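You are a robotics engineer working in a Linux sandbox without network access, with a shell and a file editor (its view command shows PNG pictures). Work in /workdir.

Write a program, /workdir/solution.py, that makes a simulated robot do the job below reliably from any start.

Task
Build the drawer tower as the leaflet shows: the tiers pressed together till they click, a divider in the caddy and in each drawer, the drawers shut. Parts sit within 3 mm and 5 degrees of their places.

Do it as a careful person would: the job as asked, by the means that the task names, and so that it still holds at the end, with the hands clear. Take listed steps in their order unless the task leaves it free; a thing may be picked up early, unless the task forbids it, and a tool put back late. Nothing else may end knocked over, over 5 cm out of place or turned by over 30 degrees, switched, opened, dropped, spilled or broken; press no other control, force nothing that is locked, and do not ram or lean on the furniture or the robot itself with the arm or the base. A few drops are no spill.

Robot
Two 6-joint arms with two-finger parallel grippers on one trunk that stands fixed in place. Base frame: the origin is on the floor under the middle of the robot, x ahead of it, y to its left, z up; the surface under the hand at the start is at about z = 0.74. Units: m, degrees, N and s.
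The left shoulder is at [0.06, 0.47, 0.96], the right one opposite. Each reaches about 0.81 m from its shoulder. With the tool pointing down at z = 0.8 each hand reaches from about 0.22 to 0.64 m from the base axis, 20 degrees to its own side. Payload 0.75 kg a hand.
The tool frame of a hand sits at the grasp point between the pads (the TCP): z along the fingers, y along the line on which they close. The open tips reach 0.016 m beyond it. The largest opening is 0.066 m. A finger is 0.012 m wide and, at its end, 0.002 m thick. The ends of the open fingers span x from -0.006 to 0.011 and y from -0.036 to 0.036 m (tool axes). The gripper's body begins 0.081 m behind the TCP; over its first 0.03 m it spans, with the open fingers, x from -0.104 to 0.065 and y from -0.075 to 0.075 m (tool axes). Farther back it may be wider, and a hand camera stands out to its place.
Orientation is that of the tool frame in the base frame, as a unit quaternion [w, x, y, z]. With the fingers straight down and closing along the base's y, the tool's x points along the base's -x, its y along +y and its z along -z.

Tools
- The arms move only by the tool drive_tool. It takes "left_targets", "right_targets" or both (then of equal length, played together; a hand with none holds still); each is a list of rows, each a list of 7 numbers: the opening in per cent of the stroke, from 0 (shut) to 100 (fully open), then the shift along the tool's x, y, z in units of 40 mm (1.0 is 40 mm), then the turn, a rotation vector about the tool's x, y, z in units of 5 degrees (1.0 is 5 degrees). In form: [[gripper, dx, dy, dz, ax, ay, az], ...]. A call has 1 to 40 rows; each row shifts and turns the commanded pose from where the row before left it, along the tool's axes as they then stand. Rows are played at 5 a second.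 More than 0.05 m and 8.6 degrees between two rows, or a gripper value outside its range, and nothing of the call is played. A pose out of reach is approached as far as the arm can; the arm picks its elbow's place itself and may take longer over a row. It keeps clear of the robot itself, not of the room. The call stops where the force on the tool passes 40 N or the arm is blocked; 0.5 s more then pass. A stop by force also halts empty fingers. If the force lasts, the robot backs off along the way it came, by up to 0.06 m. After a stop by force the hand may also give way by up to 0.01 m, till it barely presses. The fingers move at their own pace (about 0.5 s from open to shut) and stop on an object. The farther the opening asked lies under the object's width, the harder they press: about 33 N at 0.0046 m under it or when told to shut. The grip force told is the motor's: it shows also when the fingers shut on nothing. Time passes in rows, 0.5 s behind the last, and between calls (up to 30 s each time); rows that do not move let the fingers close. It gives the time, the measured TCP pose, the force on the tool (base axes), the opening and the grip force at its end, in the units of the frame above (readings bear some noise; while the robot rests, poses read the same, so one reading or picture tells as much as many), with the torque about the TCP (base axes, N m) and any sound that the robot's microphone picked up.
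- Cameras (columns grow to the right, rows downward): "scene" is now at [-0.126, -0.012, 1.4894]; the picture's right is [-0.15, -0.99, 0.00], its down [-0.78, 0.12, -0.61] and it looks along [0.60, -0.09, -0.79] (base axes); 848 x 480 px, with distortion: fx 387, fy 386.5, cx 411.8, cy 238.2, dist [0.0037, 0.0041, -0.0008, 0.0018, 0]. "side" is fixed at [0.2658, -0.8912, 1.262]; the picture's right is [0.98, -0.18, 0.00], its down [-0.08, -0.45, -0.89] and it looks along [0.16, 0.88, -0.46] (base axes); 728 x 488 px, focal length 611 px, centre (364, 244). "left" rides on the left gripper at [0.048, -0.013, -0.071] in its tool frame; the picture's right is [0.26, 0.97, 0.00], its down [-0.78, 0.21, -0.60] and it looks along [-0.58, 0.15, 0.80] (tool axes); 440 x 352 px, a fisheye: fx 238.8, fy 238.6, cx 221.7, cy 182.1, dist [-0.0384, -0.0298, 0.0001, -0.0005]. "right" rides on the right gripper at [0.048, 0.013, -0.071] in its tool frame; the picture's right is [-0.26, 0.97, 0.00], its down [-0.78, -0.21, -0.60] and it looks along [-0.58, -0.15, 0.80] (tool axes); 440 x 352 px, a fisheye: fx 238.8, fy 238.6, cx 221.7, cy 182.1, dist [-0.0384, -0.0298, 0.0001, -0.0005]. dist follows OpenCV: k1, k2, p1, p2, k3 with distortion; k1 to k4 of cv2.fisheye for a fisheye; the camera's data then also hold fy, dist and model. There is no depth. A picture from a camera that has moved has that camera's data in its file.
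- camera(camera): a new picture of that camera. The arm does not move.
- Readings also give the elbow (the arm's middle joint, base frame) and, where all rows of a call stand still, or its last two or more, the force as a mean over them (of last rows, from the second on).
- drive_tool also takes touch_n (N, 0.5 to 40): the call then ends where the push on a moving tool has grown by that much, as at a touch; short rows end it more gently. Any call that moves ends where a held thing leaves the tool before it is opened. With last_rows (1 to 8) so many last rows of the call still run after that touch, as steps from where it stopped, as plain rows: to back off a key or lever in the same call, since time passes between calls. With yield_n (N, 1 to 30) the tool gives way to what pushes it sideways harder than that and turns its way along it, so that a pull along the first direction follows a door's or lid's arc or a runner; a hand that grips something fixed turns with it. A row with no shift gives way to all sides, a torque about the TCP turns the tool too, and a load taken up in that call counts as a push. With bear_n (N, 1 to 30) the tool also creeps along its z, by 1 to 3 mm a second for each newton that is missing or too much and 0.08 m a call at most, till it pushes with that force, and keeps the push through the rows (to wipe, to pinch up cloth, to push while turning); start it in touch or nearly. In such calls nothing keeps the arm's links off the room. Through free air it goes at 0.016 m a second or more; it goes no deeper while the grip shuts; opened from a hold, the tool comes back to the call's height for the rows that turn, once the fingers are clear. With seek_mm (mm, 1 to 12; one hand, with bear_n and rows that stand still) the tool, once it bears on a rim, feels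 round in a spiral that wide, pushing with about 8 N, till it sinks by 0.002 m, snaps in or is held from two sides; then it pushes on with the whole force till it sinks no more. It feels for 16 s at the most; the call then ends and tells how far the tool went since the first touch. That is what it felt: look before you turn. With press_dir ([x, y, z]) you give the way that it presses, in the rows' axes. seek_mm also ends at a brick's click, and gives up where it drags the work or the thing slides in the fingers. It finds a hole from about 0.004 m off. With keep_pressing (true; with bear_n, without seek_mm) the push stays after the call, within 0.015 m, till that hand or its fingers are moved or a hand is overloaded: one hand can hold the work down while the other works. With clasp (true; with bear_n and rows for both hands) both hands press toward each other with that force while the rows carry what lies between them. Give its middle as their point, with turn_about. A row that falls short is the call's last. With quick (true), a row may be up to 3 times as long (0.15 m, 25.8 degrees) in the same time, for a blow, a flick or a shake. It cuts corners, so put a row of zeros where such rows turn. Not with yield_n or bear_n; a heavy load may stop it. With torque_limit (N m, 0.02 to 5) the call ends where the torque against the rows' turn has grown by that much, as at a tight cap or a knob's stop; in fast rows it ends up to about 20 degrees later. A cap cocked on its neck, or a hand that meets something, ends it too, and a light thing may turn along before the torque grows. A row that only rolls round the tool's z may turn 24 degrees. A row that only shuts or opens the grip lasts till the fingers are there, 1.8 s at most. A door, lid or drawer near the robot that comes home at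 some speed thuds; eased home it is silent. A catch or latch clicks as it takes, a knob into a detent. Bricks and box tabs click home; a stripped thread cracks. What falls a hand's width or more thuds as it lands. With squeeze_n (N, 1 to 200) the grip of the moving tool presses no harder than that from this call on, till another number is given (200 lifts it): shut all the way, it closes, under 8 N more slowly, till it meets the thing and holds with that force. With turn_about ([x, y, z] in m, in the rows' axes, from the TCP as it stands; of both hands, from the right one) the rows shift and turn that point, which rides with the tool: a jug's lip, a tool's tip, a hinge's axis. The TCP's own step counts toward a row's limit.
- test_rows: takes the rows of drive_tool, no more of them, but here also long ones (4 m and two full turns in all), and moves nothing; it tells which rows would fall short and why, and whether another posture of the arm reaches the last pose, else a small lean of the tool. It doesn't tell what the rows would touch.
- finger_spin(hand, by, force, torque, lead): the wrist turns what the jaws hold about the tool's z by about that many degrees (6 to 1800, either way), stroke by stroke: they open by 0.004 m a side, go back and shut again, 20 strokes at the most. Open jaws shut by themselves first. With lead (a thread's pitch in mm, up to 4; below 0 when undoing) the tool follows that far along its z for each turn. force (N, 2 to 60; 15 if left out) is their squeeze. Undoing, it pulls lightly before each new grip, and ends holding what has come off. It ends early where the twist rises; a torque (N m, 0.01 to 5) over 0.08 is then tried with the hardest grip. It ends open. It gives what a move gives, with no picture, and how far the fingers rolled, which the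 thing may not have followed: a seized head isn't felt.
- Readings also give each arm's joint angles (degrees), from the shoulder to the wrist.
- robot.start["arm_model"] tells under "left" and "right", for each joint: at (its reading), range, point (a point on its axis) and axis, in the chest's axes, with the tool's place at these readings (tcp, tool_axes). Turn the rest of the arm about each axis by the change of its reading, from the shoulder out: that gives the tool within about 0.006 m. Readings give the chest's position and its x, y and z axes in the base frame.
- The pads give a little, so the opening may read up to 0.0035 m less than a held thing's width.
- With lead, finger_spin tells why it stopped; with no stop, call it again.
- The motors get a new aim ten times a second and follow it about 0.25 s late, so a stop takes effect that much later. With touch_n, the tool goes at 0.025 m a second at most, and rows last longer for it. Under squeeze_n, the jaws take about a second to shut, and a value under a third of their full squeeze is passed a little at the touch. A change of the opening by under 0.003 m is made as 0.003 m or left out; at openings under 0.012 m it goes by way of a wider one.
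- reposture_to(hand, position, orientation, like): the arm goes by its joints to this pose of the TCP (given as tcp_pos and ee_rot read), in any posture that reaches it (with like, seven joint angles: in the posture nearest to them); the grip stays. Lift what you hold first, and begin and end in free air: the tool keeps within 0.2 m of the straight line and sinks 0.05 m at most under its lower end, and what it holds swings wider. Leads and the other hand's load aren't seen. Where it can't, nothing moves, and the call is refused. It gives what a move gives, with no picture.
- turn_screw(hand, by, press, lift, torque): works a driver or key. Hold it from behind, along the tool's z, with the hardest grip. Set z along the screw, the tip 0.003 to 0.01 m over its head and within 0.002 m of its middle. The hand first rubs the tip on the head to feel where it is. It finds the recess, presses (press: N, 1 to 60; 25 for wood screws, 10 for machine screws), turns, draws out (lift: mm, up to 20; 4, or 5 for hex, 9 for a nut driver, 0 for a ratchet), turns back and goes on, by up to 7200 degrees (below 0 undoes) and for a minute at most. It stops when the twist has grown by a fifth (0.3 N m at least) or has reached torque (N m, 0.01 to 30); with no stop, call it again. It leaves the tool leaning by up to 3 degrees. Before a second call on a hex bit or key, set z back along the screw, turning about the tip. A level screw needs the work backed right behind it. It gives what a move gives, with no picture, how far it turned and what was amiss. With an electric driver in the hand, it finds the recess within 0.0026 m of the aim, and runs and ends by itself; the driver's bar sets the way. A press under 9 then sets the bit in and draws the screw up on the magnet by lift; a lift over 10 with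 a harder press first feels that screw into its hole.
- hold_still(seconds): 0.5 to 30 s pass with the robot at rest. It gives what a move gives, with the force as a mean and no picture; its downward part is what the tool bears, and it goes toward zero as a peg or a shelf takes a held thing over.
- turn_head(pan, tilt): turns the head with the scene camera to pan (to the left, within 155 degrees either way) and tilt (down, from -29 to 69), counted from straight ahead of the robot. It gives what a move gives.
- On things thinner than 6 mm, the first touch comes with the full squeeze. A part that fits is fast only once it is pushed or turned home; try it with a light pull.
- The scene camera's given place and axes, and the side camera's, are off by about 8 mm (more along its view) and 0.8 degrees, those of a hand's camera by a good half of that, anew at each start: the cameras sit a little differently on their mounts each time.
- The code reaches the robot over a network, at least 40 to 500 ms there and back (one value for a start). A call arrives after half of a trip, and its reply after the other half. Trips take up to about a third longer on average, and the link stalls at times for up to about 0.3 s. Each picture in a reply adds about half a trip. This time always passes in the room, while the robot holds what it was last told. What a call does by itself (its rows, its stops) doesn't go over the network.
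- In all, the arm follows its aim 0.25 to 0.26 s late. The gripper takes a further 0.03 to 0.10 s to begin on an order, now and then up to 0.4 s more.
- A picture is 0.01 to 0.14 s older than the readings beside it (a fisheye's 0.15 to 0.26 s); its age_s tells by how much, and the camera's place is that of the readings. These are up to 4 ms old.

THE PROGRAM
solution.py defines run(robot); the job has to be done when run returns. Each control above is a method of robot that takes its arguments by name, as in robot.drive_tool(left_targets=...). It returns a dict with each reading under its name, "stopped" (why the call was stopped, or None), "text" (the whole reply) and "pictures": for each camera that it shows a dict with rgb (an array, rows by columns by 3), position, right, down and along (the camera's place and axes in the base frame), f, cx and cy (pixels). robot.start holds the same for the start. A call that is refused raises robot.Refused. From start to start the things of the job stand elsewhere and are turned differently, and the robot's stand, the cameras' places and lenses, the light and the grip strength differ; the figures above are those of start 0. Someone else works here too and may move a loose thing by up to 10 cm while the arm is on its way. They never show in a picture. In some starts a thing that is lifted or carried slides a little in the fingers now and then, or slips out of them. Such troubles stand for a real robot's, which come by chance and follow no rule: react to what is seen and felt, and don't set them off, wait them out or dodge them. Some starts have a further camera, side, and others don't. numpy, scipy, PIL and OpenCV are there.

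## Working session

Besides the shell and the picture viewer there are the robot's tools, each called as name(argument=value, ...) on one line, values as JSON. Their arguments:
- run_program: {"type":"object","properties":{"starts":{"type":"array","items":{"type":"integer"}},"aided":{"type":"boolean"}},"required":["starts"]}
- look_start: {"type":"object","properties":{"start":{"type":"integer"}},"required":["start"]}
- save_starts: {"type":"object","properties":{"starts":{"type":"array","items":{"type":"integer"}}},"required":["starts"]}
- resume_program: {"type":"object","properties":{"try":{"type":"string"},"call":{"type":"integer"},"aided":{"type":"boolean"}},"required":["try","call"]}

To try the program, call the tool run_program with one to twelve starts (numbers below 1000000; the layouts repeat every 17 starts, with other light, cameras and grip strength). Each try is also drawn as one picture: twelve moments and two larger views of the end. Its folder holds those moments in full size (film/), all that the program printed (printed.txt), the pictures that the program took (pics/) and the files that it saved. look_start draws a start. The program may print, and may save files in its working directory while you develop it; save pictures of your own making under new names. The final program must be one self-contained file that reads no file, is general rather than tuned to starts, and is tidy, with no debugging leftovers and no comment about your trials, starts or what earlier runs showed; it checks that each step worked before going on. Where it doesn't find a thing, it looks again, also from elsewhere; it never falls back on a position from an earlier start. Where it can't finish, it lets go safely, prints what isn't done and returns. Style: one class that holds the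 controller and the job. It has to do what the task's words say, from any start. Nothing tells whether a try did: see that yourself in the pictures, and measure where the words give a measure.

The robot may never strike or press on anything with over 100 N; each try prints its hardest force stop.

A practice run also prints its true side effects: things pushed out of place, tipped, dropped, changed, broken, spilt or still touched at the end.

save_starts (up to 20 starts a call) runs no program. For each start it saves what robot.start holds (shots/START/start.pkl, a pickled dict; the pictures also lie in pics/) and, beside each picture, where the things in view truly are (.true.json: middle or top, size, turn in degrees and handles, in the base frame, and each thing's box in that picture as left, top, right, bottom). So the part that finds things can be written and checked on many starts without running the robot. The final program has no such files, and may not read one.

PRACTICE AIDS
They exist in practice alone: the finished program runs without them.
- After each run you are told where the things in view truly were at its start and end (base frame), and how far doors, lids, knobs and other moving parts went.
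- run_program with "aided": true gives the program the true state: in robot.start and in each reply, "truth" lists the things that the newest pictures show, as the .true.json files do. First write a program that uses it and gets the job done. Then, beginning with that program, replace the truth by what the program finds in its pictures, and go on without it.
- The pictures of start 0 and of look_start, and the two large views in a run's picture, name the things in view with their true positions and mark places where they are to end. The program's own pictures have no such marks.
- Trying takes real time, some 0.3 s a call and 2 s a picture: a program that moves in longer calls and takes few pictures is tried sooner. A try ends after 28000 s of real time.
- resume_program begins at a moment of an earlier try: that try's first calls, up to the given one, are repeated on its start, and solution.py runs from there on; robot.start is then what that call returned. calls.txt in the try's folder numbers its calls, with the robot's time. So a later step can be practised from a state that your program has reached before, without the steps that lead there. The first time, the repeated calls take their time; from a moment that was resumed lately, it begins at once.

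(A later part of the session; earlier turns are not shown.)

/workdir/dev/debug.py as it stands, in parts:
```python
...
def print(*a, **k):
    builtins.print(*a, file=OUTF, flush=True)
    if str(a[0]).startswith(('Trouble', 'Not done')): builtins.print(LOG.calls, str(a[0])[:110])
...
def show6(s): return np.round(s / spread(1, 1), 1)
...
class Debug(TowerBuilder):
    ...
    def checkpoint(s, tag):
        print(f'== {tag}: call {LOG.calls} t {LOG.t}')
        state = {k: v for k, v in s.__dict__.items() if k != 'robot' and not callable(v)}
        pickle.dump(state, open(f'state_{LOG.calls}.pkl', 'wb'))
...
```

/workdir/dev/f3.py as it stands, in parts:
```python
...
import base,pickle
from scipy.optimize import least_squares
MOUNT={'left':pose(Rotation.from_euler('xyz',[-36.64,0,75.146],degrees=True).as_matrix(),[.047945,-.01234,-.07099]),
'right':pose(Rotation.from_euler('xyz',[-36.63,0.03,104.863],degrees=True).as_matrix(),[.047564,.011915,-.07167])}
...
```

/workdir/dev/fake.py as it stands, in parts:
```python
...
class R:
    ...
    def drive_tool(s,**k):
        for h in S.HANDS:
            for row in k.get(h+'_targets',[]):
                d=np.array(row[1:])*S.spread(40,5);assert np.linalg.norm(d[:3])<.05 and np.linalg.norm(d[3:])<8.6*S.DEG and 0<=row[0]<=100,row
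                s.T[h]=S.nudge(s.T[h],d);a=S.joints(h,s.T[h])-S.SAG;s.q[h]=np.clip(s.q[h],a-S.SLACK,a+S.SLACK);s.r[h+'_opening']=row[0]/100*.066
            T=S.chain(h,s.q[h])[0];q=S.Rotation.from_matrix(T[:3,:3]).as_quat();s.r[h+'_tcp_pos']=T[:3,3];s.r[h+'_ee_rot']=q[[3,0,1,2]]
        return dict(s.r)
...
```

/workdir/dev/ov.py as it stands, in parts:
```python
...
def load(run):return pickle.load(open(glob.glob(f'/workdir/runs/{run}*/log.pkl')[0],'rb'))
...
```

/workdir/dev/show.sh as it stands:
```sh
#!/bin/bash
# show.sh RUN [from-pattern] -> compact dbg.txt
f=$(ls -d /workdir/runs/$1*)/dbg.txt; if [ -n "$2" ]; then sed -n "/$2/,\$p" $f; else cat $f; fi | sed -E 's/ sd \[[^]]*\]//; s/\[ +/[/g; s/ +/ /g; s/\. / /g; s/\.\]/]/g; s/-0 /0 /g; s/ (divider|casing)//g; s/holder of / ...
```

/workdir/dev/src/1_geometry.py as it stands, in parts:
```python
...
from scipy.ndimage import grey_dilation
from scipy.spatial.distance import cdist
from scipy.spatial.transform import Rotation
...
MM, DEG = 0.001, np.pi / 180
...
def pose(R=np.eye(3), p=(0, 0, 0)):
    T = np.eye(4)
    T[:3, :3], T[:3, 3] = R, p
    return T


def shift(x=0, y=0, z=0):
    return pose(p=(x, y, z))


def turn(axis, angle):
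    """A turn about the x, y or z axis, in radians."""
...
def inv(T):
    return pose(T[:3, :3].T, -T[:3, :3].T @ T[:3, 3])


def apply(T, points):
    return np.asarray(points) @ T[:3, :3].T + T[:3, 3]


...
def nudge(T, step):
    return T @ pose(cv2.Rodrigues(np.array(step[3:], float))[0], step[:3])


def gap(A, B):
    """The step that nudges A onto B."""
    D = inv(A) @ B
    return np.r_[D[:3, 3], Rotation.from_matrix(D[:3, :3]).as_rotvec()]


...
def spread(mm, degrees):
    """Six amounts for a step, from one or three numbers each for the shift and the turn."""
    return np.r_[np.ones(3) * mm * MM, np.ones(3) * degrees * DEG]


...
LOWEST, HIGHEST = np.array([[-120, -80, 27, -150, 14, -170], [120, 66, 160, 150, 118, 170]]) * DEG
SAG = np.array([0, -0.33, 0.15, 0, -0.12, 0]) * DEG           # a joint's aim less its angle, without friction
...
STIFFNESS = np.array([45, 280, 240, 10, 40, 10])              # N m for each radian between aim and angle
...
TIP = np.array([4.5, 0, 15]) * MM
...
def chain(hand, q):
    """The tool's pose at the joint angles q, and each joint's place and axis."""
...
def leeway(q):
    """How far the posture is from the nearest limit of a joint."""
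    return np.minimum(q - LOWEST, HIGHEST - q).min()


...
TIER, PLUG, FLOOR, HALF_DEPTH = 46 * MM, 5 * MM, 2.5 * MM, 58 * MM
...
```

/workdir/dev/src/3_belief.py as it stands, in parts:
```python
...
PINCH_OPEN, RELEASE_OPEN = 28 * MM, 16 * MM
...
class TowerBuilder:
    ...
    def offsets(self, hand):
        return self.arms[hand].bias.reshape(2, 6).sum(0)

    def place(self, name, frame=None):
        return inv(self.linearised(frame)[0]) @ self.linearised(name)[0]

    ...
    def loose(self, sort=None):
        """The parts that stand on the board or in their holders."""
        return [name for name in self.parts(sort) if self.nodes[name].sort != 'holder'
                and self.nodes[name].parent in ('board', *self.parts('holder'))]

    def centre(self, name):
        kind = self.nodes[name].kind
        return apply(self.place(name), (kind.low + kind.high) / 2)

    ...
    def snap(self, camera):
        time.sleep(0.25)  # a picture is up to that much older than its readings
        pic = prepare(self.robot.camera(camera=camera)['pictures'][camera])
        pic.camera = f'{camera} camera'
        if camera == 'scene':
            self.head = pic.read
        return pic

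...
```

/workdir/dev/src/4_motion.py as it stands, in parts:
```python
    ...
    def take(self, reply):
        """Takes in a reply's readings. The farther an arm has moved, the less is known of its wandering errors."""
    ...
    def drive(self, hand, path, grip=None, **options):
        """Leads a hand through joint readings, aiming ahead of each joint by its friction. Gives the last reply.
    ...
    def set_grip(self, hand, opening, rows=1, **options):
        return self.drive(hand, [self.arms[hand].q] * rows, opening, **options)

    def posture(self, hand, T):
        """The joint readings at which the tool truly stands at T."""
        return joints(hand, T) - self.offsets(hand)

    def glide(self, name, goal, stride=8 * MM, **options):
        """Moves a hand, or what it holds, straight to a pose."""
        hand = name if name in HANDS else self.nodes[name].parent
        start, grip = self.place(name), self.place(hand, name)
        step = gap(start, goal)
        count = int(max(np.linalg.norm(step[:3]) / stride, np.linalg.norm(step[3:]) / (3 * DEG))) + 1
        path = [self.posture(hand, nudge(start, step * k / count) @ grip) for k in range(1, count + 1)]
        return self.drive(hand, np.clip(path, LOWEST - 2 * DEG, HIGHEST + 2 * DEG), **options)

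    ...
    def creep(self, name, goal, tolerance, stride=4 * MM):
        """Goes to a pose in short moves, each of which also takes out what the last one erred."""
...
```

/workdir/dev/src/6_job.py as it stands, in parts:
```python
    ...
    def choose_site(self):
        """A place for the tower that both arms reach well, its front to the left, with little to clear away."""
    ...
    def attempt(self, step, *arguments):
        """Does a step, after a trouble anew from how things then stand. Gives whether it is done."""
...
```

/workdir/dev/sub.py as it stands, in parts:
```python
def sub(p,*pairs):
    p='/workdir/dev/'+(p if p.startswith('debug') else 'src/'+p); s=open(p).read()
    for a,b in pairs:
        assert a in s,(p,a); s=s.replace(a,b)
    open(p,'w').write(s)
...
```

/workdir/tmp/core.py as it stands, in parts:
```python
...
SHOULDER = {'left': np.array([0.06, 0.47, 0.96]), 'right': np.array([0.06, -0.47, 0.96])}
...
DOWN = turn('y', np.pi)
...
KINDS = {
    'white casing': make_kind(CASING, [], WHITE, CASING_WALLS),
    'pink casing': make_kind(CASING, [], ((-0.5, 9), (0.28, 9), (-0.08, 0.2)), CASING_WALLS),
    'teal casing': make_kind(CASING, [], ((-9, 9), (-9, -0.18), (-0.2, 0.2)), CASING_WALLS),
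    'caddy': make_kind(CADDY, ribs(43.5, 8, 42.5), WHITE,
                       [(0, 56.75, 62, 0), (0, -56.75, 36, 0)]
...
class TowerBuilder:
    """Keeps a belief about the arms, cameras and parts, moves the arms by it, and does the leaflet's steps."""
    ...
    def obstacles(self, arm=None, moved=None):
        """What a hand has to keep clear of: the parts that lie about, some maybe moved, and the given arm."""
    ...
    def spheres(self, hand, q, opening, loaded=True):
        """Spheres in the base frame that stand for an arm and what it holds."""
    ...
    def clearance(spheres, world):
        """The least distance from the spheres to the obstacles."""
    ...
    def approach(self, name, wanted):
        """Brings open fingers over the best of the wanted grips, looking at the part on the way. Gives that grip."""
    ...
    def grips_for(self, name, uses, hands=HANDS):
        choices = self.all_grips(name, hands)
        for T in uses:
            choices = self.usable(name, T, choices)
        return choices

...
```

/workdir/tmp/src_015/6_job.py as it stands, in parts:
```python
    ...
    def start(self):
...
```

View /workdir/tmp/ov.png

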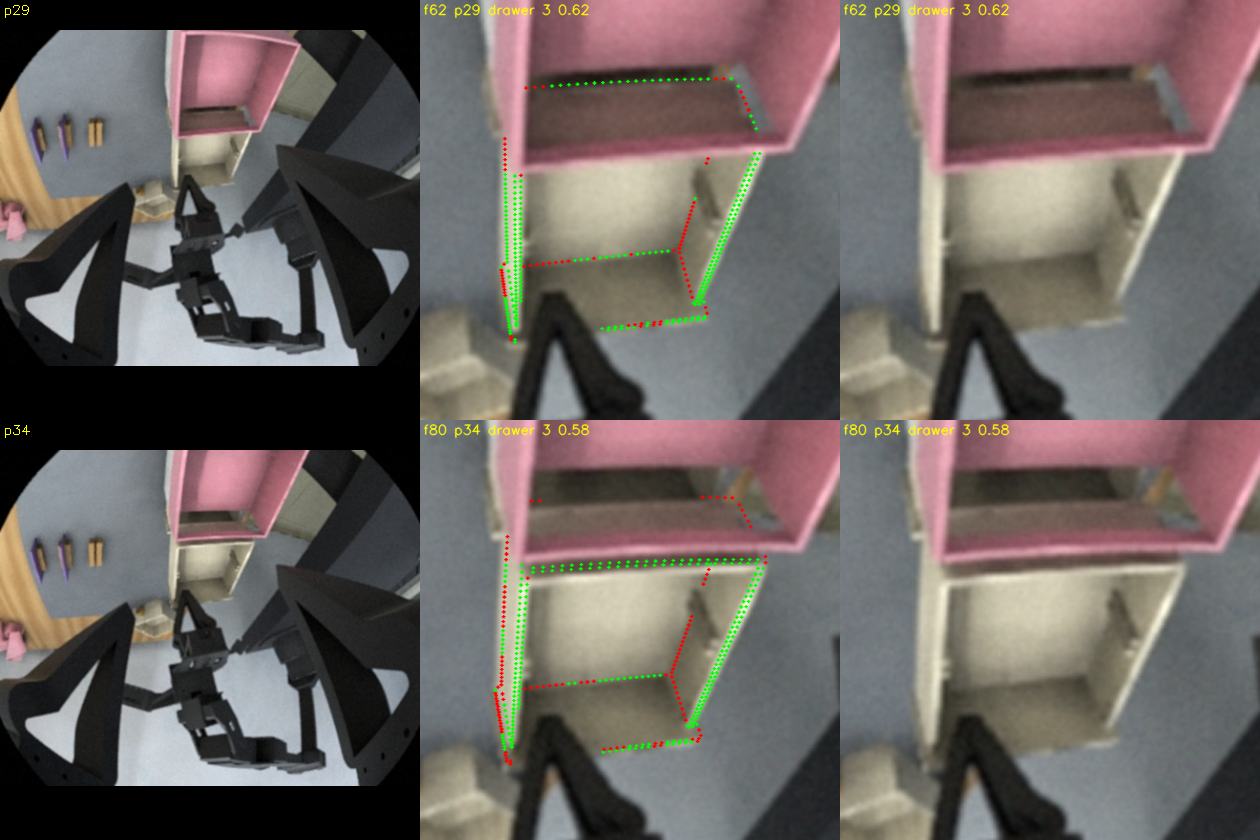

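```bash
cd /workdir
cat dev/sub.py dev/resume.sh dev/build.sh; python - <<'E'
import sys; sys.path.insert(0,'dev')
from sub import *
sub('1_geometry.py',("from scipy.spatial.distance import cdist","from scipy.optimize import least_squares\nfrom scipy.spatial.distance import cdist"))
sub('4_motion.py',('''    def glide(self, name, goal''','''    def nearest_posture(self, hand, T):
        """As posture, but where a joint is at its limit the tool keeps its place and leans."""
        q, limits = self.posture(hand, T), (LOWEST - 2 * DEG, HIGHEST + 2 * DEG)
        if leeway(q) > -2 * DEG:
            return q
        return least_squares(lambda q: gap(T, chain(hand, q + self.offsets(hand))[0]) / spread(1, 10),
                             np.clip(q, LOWEST, HIGHEST), bounds=limits).x

    def glide(self, name, goal'''),
('''        path = [self.posture(hand, nudge(start, step * k / count) @ grip) for k in range(1, count + 1)]
        return self.drive(hand, np.clip(path, LOWEST - 2 * DEG, HIGHEST + 2 * DEG), **options)''',
'''        path = [self.nearest_posture(hand, nudge(start, step * k / count) @ grip) for k in range(1, count + 1)]
        return self.drive(hand, path, **options)'''))
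E
```

```text
def sub(p,*pairs):
    p='/workdir/dev/'+(p if p.startswith('debug') else 'src/'+p); s=open(p).read()
    for a,b in pairs:
        assert a in s,(p,a); s=s.replace(a,b)
    open(p,'w').write(s)
def between(p,a,b,new):
    p='/workdir/dev/src/'+p; s=open(p).read(); i=s.index(a); j=s.index(b,i) if b else len(s)
    open(p,'w').write(s[:i]+new+s[j:])
#!/bin/bash
# resume.sh RUN CALL [extra python line]  -> debug build that restores that checkpoint
cd /workdir; echo "RESUME = '$(ls -d /workdir/runs/$1*)/state_$2.pkl'" > tmp/exp.py; echo -e "$3" >> tmp/exp.py; dev/build.sh dbg tmp/exp.py
#!/bin/bash
# build.sh            -> clean solution ; build.sh dbg [experiment.py] -> with debug layer
cd /workdir; cat dev/src/*.py > tmp/core.py
if [ -z "$1" ]; then cp tmp/core.py solution.py; else cat tmp/core.py dev/debug.py $2 > solution.py; fi
python -m py_compile solution.py && rm -rf __pycache__
```

```bash
cd /workdir; cat > tmp/exp.py <<'E'
def rd(b,r,tag,T0):
    T=b.place('left'); p=apply(T,TIP)
    print(tag, 'tip', np.round(apply(inv(T0),p)*1e3,1), 'F',r['left_force'],'open',r['left_opening'],r['left_finger_force'])
def prep(b):
    b.attempt(b.find_parts); b.site=b.choose_site()
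    name=max(b.loose('purple divider'),key=lambda n:b.centre(n)[0])
    ways=[[shift(0,0,2*TIER+z)@turn('z',f) for z in (.06,.036,.005)] for f in (0,np.pi)]
    wanted=[g for way in ways for g in b.grips_for(name,[b.site@T for T in way])]
    choice=b.approach(name,wanted)
    hand, goal = choice.hand, b.place(name) @ choice.take
    b.glide(hand, goal @ shift(z=-26 * MM), grip=PINCH_OPEN)
    b.glide(hand, goal @ shift(z=-7 * MM))
    b.creep(hand, goal, spread([2, 1.5, 2.01], 2))
    b.x=Record(name=name,choice=choice,goal=goal)
    print('take',show6(gap(pose(),choice.take)),'toolz',choice.take[:3,2], 'err',show6(gap(goal,b.place(hand))),b.arms[hand].q/DEG)
    b.checkpoint('ready')
def lift(b,squeeze,out):
    name,choice,hand=b.x.name,b.x.choice,'left'; T0=b.place(name)
    rd(b,b.set_grip(hand,0,squeeze_n=squeeze),'shut',T0)
    d=T0[:3,2]+out*np.sign(choice.take[1,2])*T0[:3,1]
    for k in range(7):
        rd(b,b.glide(hand,pose(p=d*3*MM)@b.place(hand),4*MM),'up',T0)
    rd(b,b.glide(hand, shift(z=25 * MM) @ b.place(hand) @ shift(z=-10 * MM), squeeze_n=200),'away',T0)
    b.snap('left')
def experiment(b):
    prep(b); lift(b,6,.35)
E
dev/build.sh dbg tmp/exp.py
```

```text
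(no output)
```

run_program(starts=[11], aided=true)

```text
start 11: the program ran to its end; ended at 91 s after 28 calls; force stops 0; side effects: none; picture: runs/019_start11/film.png
truly, at the start (base frame, m): small cream drawer middle [0.415, 0.148, 0.773], turned 171.0 degrees; low purple divider middle [0.564, 0.112, 0.767], turned -102.0 degrees; small cream drawer middle [0.484, 0.336, 0.773], turned -157.0 degrees; low purple divider middle [0.611, 0.102, 0.767], turned -102.0 degrees; small cream drawer middle [0.616, 0.248, 0.773], turned -14.0 degrees; low purple divider middle [0.658, 0.092, 0.767], turned -102.0 degrees; tall yellow divider middle [0.549, -0.202, 0.776], turned -102.0 degrees; pink casing middle [0.385, -0.339, 0.778], turned 107.0 degrees; teal casing middle [0.396, -0.095, 0.778], turned 159.0 degrees; white brush caddy middle [0.543, -0.416, 0.786], turned -103.0 degrees; grey work board middle [0.493, -0.032, 0.752], turned -102.0 degrees; white casing middle [0.537, -0.041, 0.778], turned -102.0 degrees
truly, at the end (base frame, m): small cream drawer middle [0.415, 0.148, 0.773], turned 171.0 degrees; low purple divider middle [0.564, 0.112, 0.767], turned -102.0 degrees; small cream drawer middle [0.484, 0.336, 0.773], turned -157.0 degrees; low purple divider middle [0.611, 0.102, 0.767], turned -102.0 degrees; small cream drawer middle [0.616, 0.248, 0.773], turned -14.0 degrees; low purple divider middle [0.658, 0.092, 0.767], turned -102.0 degrees; tall yellow divider middle [0.549, -0.202, 0.776], turned -102.0 degrees; pink casing middle [0.385, -0.339, 0.778], turned 107.0 degrees; teal casing middle [0.396, -0.095, 0.778], turned 159.0 degrees; white brush caddy middle [0.543, -0.416, 0.786], turned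 -103.0 degrees; white casing middle [0.537, -0.041, 0.778], turned -102.0 degrees; grey work board middle [0.493, -0.032, 0.752], turned -102.0 degrees; drawer tower leaflet middle [0.894, -0.013, 0.873], turned -102.0 degrees
RuntimeError: there is no way to take the purple divider 3
```

```bash
cd /workdir; ls runs/019*/; cat > tmp/far.py <<'E'
import sys,pickle,glob,numpy as np
sys.path.insert(0,'/workdir/tmp')
from core import *
np.set_printoptions(precision=1,suppress=True,linewidth=200)
b=TowerBuilder.__new__(TowerBuilder); b.__dict__.update(pickle.load(open(sorted(glob.glob('/workdir/runs/019*/state_*.pkl'))[-1],'rb')))
for n in b.nodes.values(): n.kind=KINDS.get(n.sort)
name=max(b.loose('purple divider'),key=lambda n:b.centre(n)[0]); T=b.place(name)
print(T[:3,3], b.offsets('left')/DEG, np.linalg.norm(T[:2,3]-SHOULDER['left'][:2]), (T[:3,3]-SHOULDER['left'])@T[:3,1])
world=b.obstacles(None)
res=[]
for x,flip,lean,cant,yaw,depth in itertools.product((0,-10,10,-25,25),(0,180),range(-50,51,10),range(-35,36,7),(0,),(7,)):
    pinch=shift(x*MM,0,(29-depth/2)*MM)@turn('z',(flip+yaw)*DEG)
    take=pinch@turn('x',cant*DEG)@shift(z=-depth/2*MM)@turn('y',lean*DEG)@DOWN@pose(p=-TIP)
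    q=b.posture('left',T@take)
    if leeway(q)>0:
        res.append((abs(cant),abs(lean),x,flip,lean,cant,yaw,round(b.clearance(b.spheres('left',q,PINCH_OPEN,False),world)*1e3,1),q/DEG))
for r in sorted(res,key=lambda r:r[:2])[:25]: print(r[2:])
E
python tmp/far.py; python - <<'E'
import pickle
s=pickle.load(open('/workdir/shots/11/start.pkl','rb'))
print([j['range'] for j in s['arm_model']['left']['joints']] if 'joints' in s['arm_model']['left'] else s['arm_model']['left'])
E
```

```text
calls.txt
dbg.txt
film
film.png
log.pkl
pics
printed.txt
solution.py
state_0.pkl
state_28.pkl
[0.7 0.1 0.8] [ 0.  -0.1  0.3  1.8  1.4  1.3] 0.7053212390735843 -0.661320336846659
(25, 0, 20, -28, 0, np.float64(4.5), array([-25.8,  65.3,  40.1, -20.5,  43. , -90.4]))
(25, 180, -20, 28, 0, np.float64(4.7), array([-26.6,  65.3,  39.6, -19.8,  43.3,  88.3]))
(10, 0, 0, -35, 0, np.float64(2.3), array([ -34.9,   65.6,   39.5,   17.3,   42.2, -124.7]))
(25, 0, 0, -35, 0, np.float64(2.3), array([ -33.5,   63.6,   43.6,   17.1,   39.8, -123.8]))
(25, 180, 0, 35, 0, np.float64(2.3), array([-34.3,  64.8,  41.2,  17.2,  41.2,  55.6]))
(0, 0, 10, -35, 0, np.float64(1.6), array([ -32.3,   63.2,   45. ,    1.8,   34.1, -110.9]))
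(0, 180, -10, 35, 0, np.float64(1.6), array([-33.1,  63.9,  43.5,   2.5,  35. ,  67.8]))
(-10, 0, 10, -35, 0, np.float64(1.6), array([ -33.2,   64.4,   42.6,    2.6,   35.4, -112.3]))
(-10, 180, -10, 35, 0, np.float64(1.6), array([-34.1,  65.2,  40.9,   3.3,  36.4,  66.6]))
(10, 0, 10, -35, 0, np.float64(1.6), array([ -31.4,   62.2,   47.2,    0.9,   32.9, -109.5]))
(10, 180, -10, 35, 0, np.float64(1.6), array([-32.2,  62.7,  45.8,   1.7,  33.8,  69.2]))
(25, 0, 10, -35, 0, np.float64(3.1), array([ -29.9,   60.8,   50. ,   -0.6,   31.4, -107.2]))
(25, 180, -10, 35, 0, np.float64(3.0), array([-30.8,  61.2,  48.9,   0.4,  32.2,  71.4]))
(0, 0, 20, -35, 0, np.float64(1.1), array([-28.7,  62.4,  48.5, -20.6,  30.3, -89.2]))
(0, 180, -20, 35, 0, np.float64(1.1), array([-29.6,  62.4,  48.1, -19.4,  30.5,  89.1]))
(-10, 0, 20, -35, 0, np.float64(1.1), array([-29.7,  63.3,  46.7, -19.1,  30.9, -91.3]))
(-10, 180, -20, 35, 0, np.float64(1.1), array([-30.5,  63.3,  46.1, -18. ,  31.2,  87. ]))
(10, 0, 20, -35, 0, np.float64(1.1), array([-27.8,  61.6,  50.1, -22.1,  29.8, -87. ]))
(10, 180, -20, 35, 0, np.float64(1.1), array([-28.6,  61.5,  49.8, -20.9,  30. ,  91.2]))
(-25, 0, 20, -35, 0, np.float64(1.1), array([-31.1,  64.8,  43.6, -16.9,  32.1, -94.5]))
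(-25, 180, -20, 35, 0, np.float64(1.1), array([-31.9,  64.9,  42.8, -15.8,  32.5,  83.8]))
(25, 0, 20, -35, 0, np.float64(3.8), array([-26.3,  60.5,  52.3, -24.3,  29.3, -83.8]))
(25, 180, -20, 35, 0, np.float64(3.8), array([-27.2,  60.4,  52.1, -23.2,  29.3,  94.5]))
(0, 0, 30, -35, 0, np.float64(0.7), array([-25.2,  64. ,  47.9, -42.4,  33.3, -68. ]))
(0, 180, -30, 35, 0, np.float64(0.7), array([-26.1,  63.4,  48.4, -41.7,  32.9, 110.9]))
{'at': [39.08, 1.49, 0.0, 81.35, 0.13, 98.01, 38.87], 'range': [[-175.0, 175.0], [-104.0, 70.0], [0.0, 0.0], [2.0, 178.0], [-175.0, 175.0], [-105.0, 126.0], [-175.0, 175.0]], 'point': [[0.06, 0.47, -0.048], [0.06, 0.47, 0.0], [0.06, 0.47, 0.0], [0.1123, 0.4275, 0.2983], [0.2663, 0.3025, 0.3233], [0.3434, 0.2399, 0.3357], [0.342, 0.2407, 0.231]], 'axis': [[0.0, 0.0, -1.0], [0.6304, 0.7763, 0.0], [0.0, 0.0, 0.0], [0.6304, 0.7763, 0.0], [-0.7703, 0.6254, -0.1245], [0.6306, 0.7761, -0.0022], [0.013, -0.0077, 0.9999]], 'slides': [False, False, False, False, False, False, False], 'tcp': [0.3408, 0.2414, 0.136], 'tool_axes': [[-0.9999, 0.003, 0.0122], [0.0031, 1.0, 0.0077], [-0.0122, 0.0077, -0.9999]]}
```

```bash
cd /workdir; python - <<'E'
import re
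s=open('tmp/exp.py').read()
s=s.replace("    b.attempt(b.find_parts); b.site","    b.site")
s=s.replace("def experiment(b):\n","def experiment(b):\n    global PINCH_OPEN; PINCH_OPEN=20*MM\n")
open('tmp/far_exp.py','w').write(s)
E
dev/resume.sh 019 28 "$(cat tmp/far_exp.py)"
```

```text
(no output)
```

resume_program(try="019_start11", call=28, aided=true)

```text
start 11: the program ran to its end; ended at 117 s after 17 calls; force stops 1, the hardest at 40 N; side effects: tower divider2 is still touched; picture: runs/020_start11/film.png
truly, at the start (base frame, m): small cream drawer middle [0.415, 0.148, 0.773], turned 171.0 degrees; low purple divider middle [0.564, 0.112, 0.767], turned -102.0 degrees; small cream drawer middle [0.484, 0.336, 0.773], turned -157.0 degrees; low purple divider middle [0.611, 0.102, 0.767], turned -102.0 degrees; small cream drawer middle [0.616, 0.248, 0.773], turned -14.0 degrees; low purple divider middle [0.658, 0.092, 0.767], turned -102.0 degrees; tall yellow divider middle [0.549, -0.202, 0.776], turned -102.0 degrees; pink casing middle [0.385, -0.339, 0.778], turned 107.0 degrees; teal casing middle [0.396, -0.095, 0.778], turned 159.0 degrees; white brush caddy middle [0.543, -0.416, 0.786], turned -103.0 degrees; grey work board middle [0.493, -0.032, 0.752], turned -102.0 degrees; white casing middle [0.537, -0.041, 0.778], turned -102.0 degrees
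truly, at the end (base frame, m): small cream drawer middle [0.415, 0.148, 0.773], turned 171.0 degrees; low purple divider middle [0.564, 0.112, 0.767], turned -102.0 degrees; small cream drawer middle [0.483, 0.336, 0.773], turned -157.0 degrees; low purple divider middle [0.611, 0.101, 0.767], turned -102.0 degrees; small cream drawer middle [0.616, 0.248, 0.773], turned -14.0 degrees; low purple divider middle [0.656, 0.085, 0.773], turned -101.0 degrees; tall yellow divider middle [0.549, -0.202, 0.776], turned -102.0 degrees; pink casing middle [0.385, -0.339, 0.778], turned 108.0 degrees; teal casing middle [0.396, -0.095, 0.778], turned 159.0 degrees; white brush caddy middle [0.543, -0.415, 0.786], turned -103.0 degrees; white casing middle [0.537, -0.041, 0.778], turned -102.0 degrees; grey work board middle [0.493, -0.032, 0.752], turned -102.0 degrees; drawer tower leaflet middle [0.894, -0.013, 0.873], turned -102.0 degrees; towel middle [0.924, 0.338, 0.766], its own corners [[0.91, 0.246, 0.743], [0.983, 0.32, 0.743], [0.999, 0.437, 0.743], [0.856, 0.273, 0.773]], 20% lying open
RuntimeError: the left arm stopped: stopped in row 4 (left hand): the force on the tool passed its limit at 40 N (the readings are from after the stop); the commanded pose is now the measured one
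```

```bash
cd /workdir; W=200 dev/show.sh 020
```

```text
 c30 p0 f0 left purple 3: ok 0.66/23 s0 [0.4 -0.1 0 0 0 0.1] T [-0.3 3.6 -0.2] 0.4 0.0/0
 c32 p1 f1 left purple 3: ok 0.61/29 s1 [0.1 1 -0.2 0.2 0.1 -0.1] T [-0.7 4 -0.2] 0.2 0.1/0
take [0.9 7 35.4 143.1 -8 -25.2] toolz [-0.34 -0.54 -0.77] err [-0.4 0.5 -1.3 -0.2 -0.6 -0.2] [-29.41 61.95 48.86 -21.12 30.13 90.58]
== ready: call 36 t 106.3
shut tip [-1.6 -0.4 21.8] F [-13.6, 7.1, 5.9] open 0.0092 8.6
up tip [-1.6 -0.4 21.8] F [-16.7, 8.8, 5.9] open 0.0092 8.4
up tip [-2.2 0.1 22.4] F [-22.3, 12.1, 3.1] open 0.0088 8.2
up tip [-3.7 0.1 23.7] F [-22.5, 12.2, 2.5] open 0.0088 7.3
up tip [-5.8 0.5 25.5] F [-23.4, 12.3, 2.1] open 0.0085 5.6
up tip [-7 -0.3 27.9] F [-25.5, 13.4, 3.3] open 0.0082 5.5
up tip [-7.5 0 28.6] F [-23.6, 11.5, 1.4] open 0.0082 4.9
up tip [-8.8 -0.1 30.4] F [-21.7, 9.6, 0.5] open 0.0078 3.8
 !! 45 ['stopped in row 4 (left hand): the force on the tool passed its limit at 40 N (the readings are from after the stop); the commanded pose is now the measured one']
and, shift(z=25 * MM) @ b.place(hand) @ shift(z=-10 * MM), squeeze_n=200),'away',T0)
 ~~~~~~~^^^^^^^^^^^^^^^^^^^^^^^^^^^^^^^^^^^^^^^^^^^^^^^^^^^^^^^^^^^^^^^^^^^^^^^^^^^
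 File "solution.py", line 998, in glide
 return self.drive(hand, path, **options)
 ~~~~~~~~~~^^^^^^^^^^^^^^^^^^^^^^^
 File "solution.py", line 1694, in drive
 r = super().drive(hand, path, *a, **k)
 File "solution.py", line 960, in drive
 raise RuntimeError(f'the {hand} arm stopped: {reply["stopped"]}')
RuntimeError: the left arm stopped: stopped in row 4 (left hand): the force on the tool passed its limit at 40 N (the readings are from after the stop); the commanded pose is now the measured one

== end: call 45 t 117.3
cpu 2.887467569 pics 2
```

```bash
cd /workdir; python - <<'E'
import pickle,numpy as np
np.set_printoptions(precision=2,suppress=True,linewidth=200)
L=pickle.load(open('runs/020_start11/log.pkl','rb'))
D=np.pi/180
for c,h,q0,w0,a0,path,q,w,a in L['drives']:
    print(c,'q',q/D,'aim-q',(a-q)/D,w)
for c,n,k,r in L['moves']: print(c,r['left_joint angles'],r['left_force'],r['left_wrist_torque'])
E
```

```text
29 q [-28.32  46.65  68.41 -23.79  26.58  94.23] aim-q [ 0.01  0.48  0.24  0.18 -0.26  0.14] [ 1.  1.  1. -1. -1.  1.]
31 q [-29.02  54.75  58.13 -21.12  28.39  91.49] aim-q [-0.16  0.35  0.34 -0.06 -0.5   0.02] [-1.  1. -1.  1.  1. -1.]
33 q [-29.38  56.12  57.08 -21.3   28.33  91.11] aim-q [ 0.14  0.25 -0.25 -0.24  0.13  0.2 ] [-1.  1. -1. -1.  1. -1.]
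34 q [-29.43  60.19  51.35 -19.62  29.49  89.75] aim-q [ 0.09  0.55 -0.78 -0.27  0.44  0.4 ] [-1.  1. -1.  1.  1. -1.]
35 q [-29.39  61.45  49.61 -21.27  29.98  91.21] aim-q [ 0.05  0.32 -0.51  0.03  0.46 -0.11] [-1.  1. -1. -1.  1.  1.]
36 q [-29.41  61.95  48.86 -21.12  30.13  90.58] aim-q [ 0.07  0.52 -0.6  -0.12  0.31  0.  ] [-1.  1. -1. -1.  1. -1.]
37 q [-29.48  62.37  48.24 -21.2   30.93  89.94] aim-q [ 0.14  0.11  0.02 -0.03 -0.48  0.65] [-1.  1. -1. -1.  1. -1.]
38 q [-29.48  62.37  48.24 -21.2   30.93  89.94] aim-q [ 0.14  0.11 -0.53  0.59  0.07  0.35] [-1.  1. -1.  1.  1. -1.]
39 q [-29.61  62.47  47.69 -20.32  31.69  89.43] aim-q [ 0.27  0.   -0.52 -0.03 -0.13  0.56] [-1.  1. -1.  1.  1. -1.]
40 q [-29.74  62.64  46.94 -19.79  32.46  88.8 ] aim-q [ 0.4  -0.17 -0.33 -0.31 -0.35  0.9 ] [-1.  1. -1.  1.  1. -1.]
41 q [-29.93  62.64  46.51 -19.5   32.99  88.46] aim-q [ 0.59 -0.17 -0.48 -0.36 -0.3   0.97] [-1.  1. -1.  1.  1. -1.]
42 q [-30.01  62.84  45.56 -19.02  33.84  88.07] aim-q [ 0.67 -0.37 -0.11 -0.62 -0.57  1.09] [-1.  1. -1.  1.  1. -1.]
43 q [-30.09  62.78  45.46 -18.76  34.04  87.78] aim-q [ 0.75 -0.3  -0.63 -0.66 -0.19  1.13] [-1.  1. -1.  1.  1. -1.]
44 q [-30.1   62.87  44.91 -18.98  34.62  88.03] aim-q [ 0.76 -0.39 -0.69 -0.22 -0.18  0.63] [-1.  1. -1.  1.  1. -1.]
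29 [28.3, 46.8, 0.0, 68.3, 23.7, 26.6, -94.2] [1.6, -0.3, 4.8] [0.14, 0.17, -0.15]
31 [29.0, 54.8, 0.0, 58.1, 21.0, 28.3, -91.4] [-14.3, 9.1, 4.5] [-0.13, -0.18, 0.06]
33 [29.4, 56.2, 0.0, 56.9, 21.1, 28.4, -91.0] [-6.4, 3.2, 3.2] [0.1, 0.04, -0.09]
34 [29.4, 60.3, 0.0, 51.2, 19.7, 29.6, -89.9] [-17.7, 9.7, 2.9] [-0.2, -0.23, 0.11]
35 [29.4, 61.5, 0.0, 49.5, 21.1, 29.9, -91.0] [-17.5, 8.5, 3.8] [-0.06, -0.3, 0.09]
36 [29.4, 62.0, 0.0, 48.8, 21.0, 30.0, -90.6] [-13.5, 6.7, 4.6] [0.03, 0.3, -0.09]
37 [29.5, 62.4, 0.0, 48.2, 21.1, 30.9, -89.9] [-13.6, 7.1, 5.9] [0.07, 0.03, 0.07]
38 [29.5, 62.4, 0.0, 48.2, 21.1, 31.0, -89.9] [-16.7, 8.8, 5.9] [-0.02, -0.12, 0.13]
39 [29.6, 62.6, 0.0, 47.6, 20.3, 31.7, -89.4] [-22.3, 12.1, 3.1] [-0.13, -0.09, 0.15]
40 [29.8, 62.7, 0.0, 46.9, 19.7, 32.4, -88.7] [-22.5, 12.2, 2.5] [-0.16, -0.08, 0.18]
41 [29.9, 62.7, 0.0, 46.4, 19.4, 33.0, -88.4] [-23.4, 12.3, 2.1] [-0.14, -0.06, 0.14]
42 [30.0, 62.9, 0.0, 45.5, 19.0, 33.8, -88.1] [-25.5, 13.4, 3.3] [-0.15, -0.07, 0.13]
43 [30.1, 63.0, 0.0, 45.1, 18.7, 34.3, -87.8] [-23.6, 11.5, 1.4] [-0.16, -0.05, 0.12]
44 [30.1, 62.9, 0.0, 44.8, 18.8, 34.7, -87.9] [-21.7, 9.6, 0.5] [0.0, -0.1, 0.08]
45 [30.3, 62.0, 0.0, 46.0, 18.6, 35.2, -88.0] [-16.9, 8.7, 0.7] [-0.04, -0.13, -0.04]
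```

View /workdir/runs/020_start11/film.png

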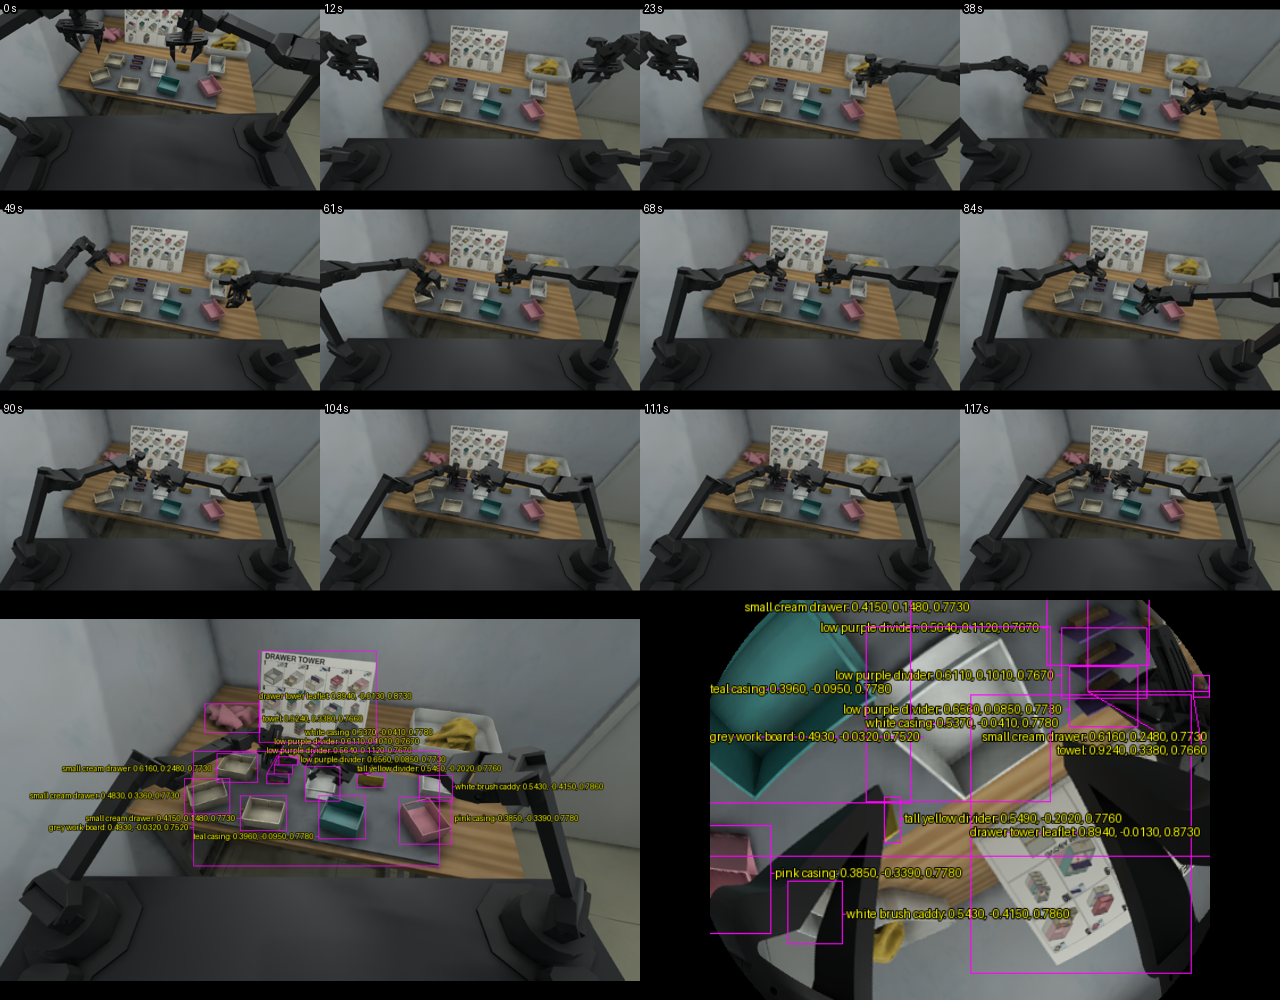

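```bash
cd /workdir; cat > tmp/far2.py <<'E'
def rd(b,r,tag,T0):
    T=b.place('left'); p=apply(T,TIP); arm=b.arms['left']
    print(tag, 'tip', np.round(apply(inv(T0),p)*1e3,1), 'F',r['left_force'],'open',r['left_opening'],r['left_finger_force'], np.round((arm.aim-arm.q)/DEG,2))
def pull(b,hand,d,T0,n=12):
    arm=b.arms[hand]; start=b.place(hand); force=0; done=0
    for k in range(n):
        here=b.place(hand)
        q=b.posture(hand,pose(p=d*3*MM)@here)
        _,places,axes=chain(hand,arm.q)
        per=np.cross(axes,apply(chain(hand,arm.q)[0],TIP)-places)@d/STIFFNESS
        step=q-arm.q
        way=np.sign(step)
        aim=q+SAG+way*arm.slack+per*force
        arm.way=way
        old=arm.aim
        row=np.r_[0,gap(chain(hand,old)[0],chain(hand,aim)[0])/spread(40,5)].tolist()
        r=b.take(b.robot.drive_tool(left_targets=[row])); arm.aim=aim
        rd(b,r,f'up{force:.0f}',T0)
        got=(b.place(hand)[:3,3]-here[:3,3])@d
        force=max(0,force+(2*MM-got)/MM*0.7)
        if (b.place(hand)[:3,3]-start[:3,3])@d>16*MM or r['stopped']: break
def experiment(b):
    name,choice,hand=b.x.name,b.x.choice,'left'; T0=b.place(name)
    rd(b,b.set_grip(hand,0,squeeze_n=SQ),'shut',T0)
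    pull(b,hand,T0[:3,2],T0)
    b.snap('left')
    rd(b,b.set_grip(hand,0,squeeze_n=200),'firm',T0)
    rd(b,b.glide(hand, shift(z=25 * MM) @ b.place(hand) @ shift(z=-10 * MM)),'away',T0)
    b.snap('left')
SQ=4
E
dev/resume.sh 020 36 "$(cat tmp/far2.py)"
```

```text
(no output)
```

resume_program(try="020_start11", call=8, aided=true)

```text
start 11: the program ran to its end; ended at 38 s after 2 calls; force stops 0; side effects: none; picture: runs/021_start11/film.png
truly, at the start (base frame, m): small cream drawer middle [0.415, 0.148, 0.773], turned 171.0 degrees; low purple divider middle [0.564, 0.112, 0.767], turned -102.0 degrees; small cream drawer middle [0.484, 0.336, 0.773], turned -157.0 degrees; low purple divider middle [0.611, 0.102, 0.767], turned -102.0 degrees; small cream drawer middle [0.616, 0.248, 0.773], turned -14.0 degrees; low purple divider middle [0.658, 0.092, 0.767], turned -102.0 degrees; tall yellow divider middle [0.549, -0.202, 0.776], turned -102.0 degrees; pink casing middle [0.385, -0.339, 0.778], turned 107.0 degrees; teal casing middle [0.396, -0.095, 0.778], turned 159.0 degrees; white brush caddy middle [0.543, -0.416, 0.786], turned -103.0 degrees; grey work board middle [0.493, -0.032, 0.752], turned -102.0 degrees; white casing middle [0.537, -0.041, 0.778], turned -102.0 degrees
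truly, at the end (base frame, m): small cream drawer middle [0.415, 0.148, 0.773], turned 171.0 degrees; low purple divider middle [0.564, 0.112, 0.767], turned -102.0 degrees; small cream drawer middle [0.484, 0.336, 0.773], turned -157.0 degrees; low purple divider middle [0.611, 0.102, 0.767], turned -102.0 degrees; small cream drawer middle [0.616, 0.248, 0.773], turned -14.0 degrees; low purple divider middle [0.658, 0.092, 0.767], turned -102.0 degrees; tall yellow divider middle [0.549, -0.202, 0.776], turned -102.0 degrees; pink casing middle [0.385, -0.339, 0.778], turned 107.0 degrees; teal casing middle [0.396, -0.095, 0.778], turned 159.0 degrees; white brush caddy middle [0.543, -0.416, 0.786], turned -103.0 degrees; yellow t-shirt middle [0.777, -0.553, 0.778], its own corners (two of the hem, then the upper outer ends) [[0.859, -0.561, 0.745], [0.787, -0.558, 0.745], [0.756, -0.443, 0.745], [0.818, -0.637, 0.745]], the middle of its top edge [0.699, -0.511, 0.747], 20% lying open; white washing tub middle [0.783, -0.543, 0.775], turned 78.0 degrees; white casing middle [0.537, -0.041, 0.778], turned -102.0 degrees; grey work board middle [0.493, -0.032, 0.752], turned -102.0 degrees
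Refused: row 1 steps farther than a row can; nothing moved
```

```bash
cd /workdir; W=200 dev/show.sh 021 | head -30; tail -n 12 runs/020*/calls.txt | cut -c1-150
```

```text
shut tip [263.6 264.1 115.1] F [-7.2, 0.5, 2.0] open 0.0 5.6 [-30.62 50.08 -64.17 7.19 -19.65 -9.08]
 last):
 File "solution.py", line 1724, in run
 try: experiment(b)
 ~~~~~~~~~~^^^
 File "solution.py", line 1754, in experiment
 pull(b,hand,T0[:3,2],T0)
 ~~~~^^^^^^^^^^^^^^^^^^^^
 File "solution.py", line 1746, in pull
 r=b.take(b.robot.drive_tool(left_targets=[row])); arm.aim=aim
 ~~~~~~~~~~~~~~~~~~^^^^^^^^^^^^^^^^^^^^
 File "solution.py", line 1662, in call
 r = getattr(s._r, name)(**k); LOG.calls += 1
 ~~~~~~~~~~~~^^
Refused: row 1 steps farther than a row can; nothing moved

== end: call 37 t 37.2
cpu 0.01407632999999997 pics 0
34 104.2 s drive_tool
35 105.2 s drive_tool
36 106.3 s drive_tool
37 108.7 s drive_tool
38 109.7 s drive_tool
39 110.8 s drive_tool
40 111.8 s drive_tool
41 112.8 s drive_tool
42 113.8 s drive_tool
43 114.8 s drive_tool
44 115.8 s drive_tool
45 117.3 s drive_tool
```

resume_program(try="020_start11", call=36, aided=true)

```text
start 11: the program ran to its end; ended at 124 s after 15 calls; force stops 0; side effects: none; picture: runs/022_start11/film.png
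truly, at the start (base frame, m): small cream drawer middle [0.415, 0.148, 0.773], turned 171.0 degrees; low purple divider middle [0.564, 0.112, 0.767], turned -102.0 degrees; small cream drawer middle [0.484, 0.336, 0.773], turned -157.0 degrees; low purple divider middle [0.611, 0.102, 0.767], turned -102.0 degrees; small cream drawer middle [0.616, 0.248, 0.773], turned -14.0 degrees; low purple divider middle [0.658, 0.092, 0.767], turned -102.0 degrees; tall yellow divider middle [0.549, -0.202, 0.776], turned -102.0 degrees; pink casing middle [0.385, -0.339, 0.778], turned 107.0 degrees; teal casing middle [0.396, -0.095, 0.778], turned 159.0 degrees; white brush caddy middle [0.543, -0.416, 0.786], turned -103.0 degrees; grey work board middle [0.493, -0.032, 0.752], turned -102.0 degrees; white casing middle [0.537, -0.041, 0.778], turned -102.0 degrees
truly, at the end (base frame, m): small cream drawer middle [0.415, 0.147, 0.773], turned 171.0 degrees; low purple divider middle [0.565, 0.111, 0.767], turned -102.0 degrees; small cream drawer middle [0.484, 0.336, 0.773], turned -157.0 degrees; low purple divider middle [0.612, 0.101, 0.768], turned -102.0 degrees; small cream drawer middle [0.617, 0.247, 0.773], turned -14.0 degrees; low purple divider middle [0.655, 0.072, 0.768], turned -102.0 degrees; tall yellow divider middle [0.549, -0.202, 0.776], turned -102.0 degrees; pink casing middle [0.385, -0.339, 0.778], turned 107.0 degrees; teal casing middle [0.396, -0.095, 0.778], turned 159.0 degrees; white brush caddy middle [0.543, -0.416, 0.786], turned -103.0 degrees; white casing middle [0.537, -0.041, 0.778], turned -102.0 degrees; grey work board middle [0.493, -0.032, 0.752], turned -102.0 degrees; drawer tower leaflet middle [0.894, -0.013,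 0.873], turned -102.0 degrees; towel middle [0.924, 0.338, 0.766], its own corners [[0.91, 0.246, 0.743], [0.983, 0.32, 0.743], [0.999, 0.437, 0.743], [0.856, 0.273, 0.773]], 20% lying open
RuntimeError: the left arm stopped: stopped in row 1 (left hand): the held thing left the tool; the commanded pose is now the measured one
```

```bash
cd /workdir; W=200 dev/show.sh 022 | head -30
```

```text
shut tip [-1.9 0.1 21.8] F [-13.5, 7.9, 7.8] open 0.0085 22.6 [0.16 0.17 -0.09 0.05 -0.49 1.05]
up0 tip [-2.1 1.8 22.6] F [10.6, -5.6, -3.7] open 0.0068 17.6 [0.1 -0.95 -0.15 0.54 0.35 -0.27]
up1 tip [-2.1 2.5 23.1] F [14.6, -7.8, -6.0] open 0.0065 16.6 [0.18 -1.34 0.32 -0.47 0.02 0.67]
up2 tip [-2.3 2.7 23.9] F [9.1, -4.9, -4.3] open 0.0061 15.0 [0.11 -1.54 0.28 -0.1 -0.08 0.46]
up3 tip [-2.6 3.1 24.3] F [2.4, -1.9, -5.5] open 0.0061 14.8 [0.14 -1.69 0.23 -0.42 -0.27 0.36]
up4 tip [-5.4 2 26.9] F [18.5, -10.1, -6.4] open 0.0058 3.0 [0.33 -1.88 0.34 -0.59 0.01 0.38]
up3 tip [-7.1 2.4 28 ] F [-1.2, 0.6, -6.4] open 0.0061 3.7 [0.2 -1.75 0.12 -0.21 -0.27 0.18]
up4 tip [-9 1.5 30.1] F [17.2, -8.3, -7.3] open 0.0058 2.8 [0.19 -1.95 0.36 -0.27 -0.31 0.06]
up4 tip [-9.4 1.2 30.6] F [13.9, -6.8, -7.7] open 0.0054 2.4 [0.2 -1.87 -0.03 -0.84 -0.03 0.64]
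up5 tip [-9.9 0.8 30.9] F [16.2, -8.0, -7.3] open 0.0058 2.3 [0.04 -2.15 0.05 -0.09 -0.52 -0.08]
up6 tip [-10.1 0.7 31.2] F [12.2, -7.0, -8.4] open 0.0058 2.6 [0.06 -2.16 -0.42 -0.42 -0.41 0.36]
up7 tip [-10.4 0.1 31.7] F [17.8, -8.4, -8.5] open 0.0065 4.3 [0.01 -2.37 -0.53 -0.25 -0.47 0.18]
up8 tip [-10.4 0.3 31.6] F [0.4, -0.3, -9.0] open 0.0061 3.3 [0.11 -2.5 -0.6 -1.32 -0.95 1.04]
 !! 51 ['stopped in row 1 (left hand): the held thing left the tool; the commanded pose is now the measured one']
(b)
 ~~~~~~~~~~^^^
 File "solution.py", line 1756, in experiment
 rd(b,b.set_grip(hand,0,squeeze_n=200),'firm',T0)
 ~~~~~~~~~~^^^^^^^^^^^^^^^^^^^^^^
 File "solution.py", line 977, in set_grip
 return self.drive(hand, [self.arms[hand].q] * rows, opening, **options)
 ~~~~~~~~~~^^^^^^^^^^^^^^^^^^^^^^^^^^^^^^^^^^^^^^^^^^^^^^^^^^^^^^
 File "solution.py", line 1694, in drive
 r = super().drive(hand, path, *a, **k)
 File "solution.py", line 960, in drive
 raise RuntimeError(f'the {hand} arm stopped: {reply["stopped"]}')
RuntimeError: the left arm stopped: stopped in row 1 (left hand): the held thing left the tool; the commanded pose is now the measured one

== end: call 51 t 123.6
cpu 0.09699954999999999 pics 1
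```

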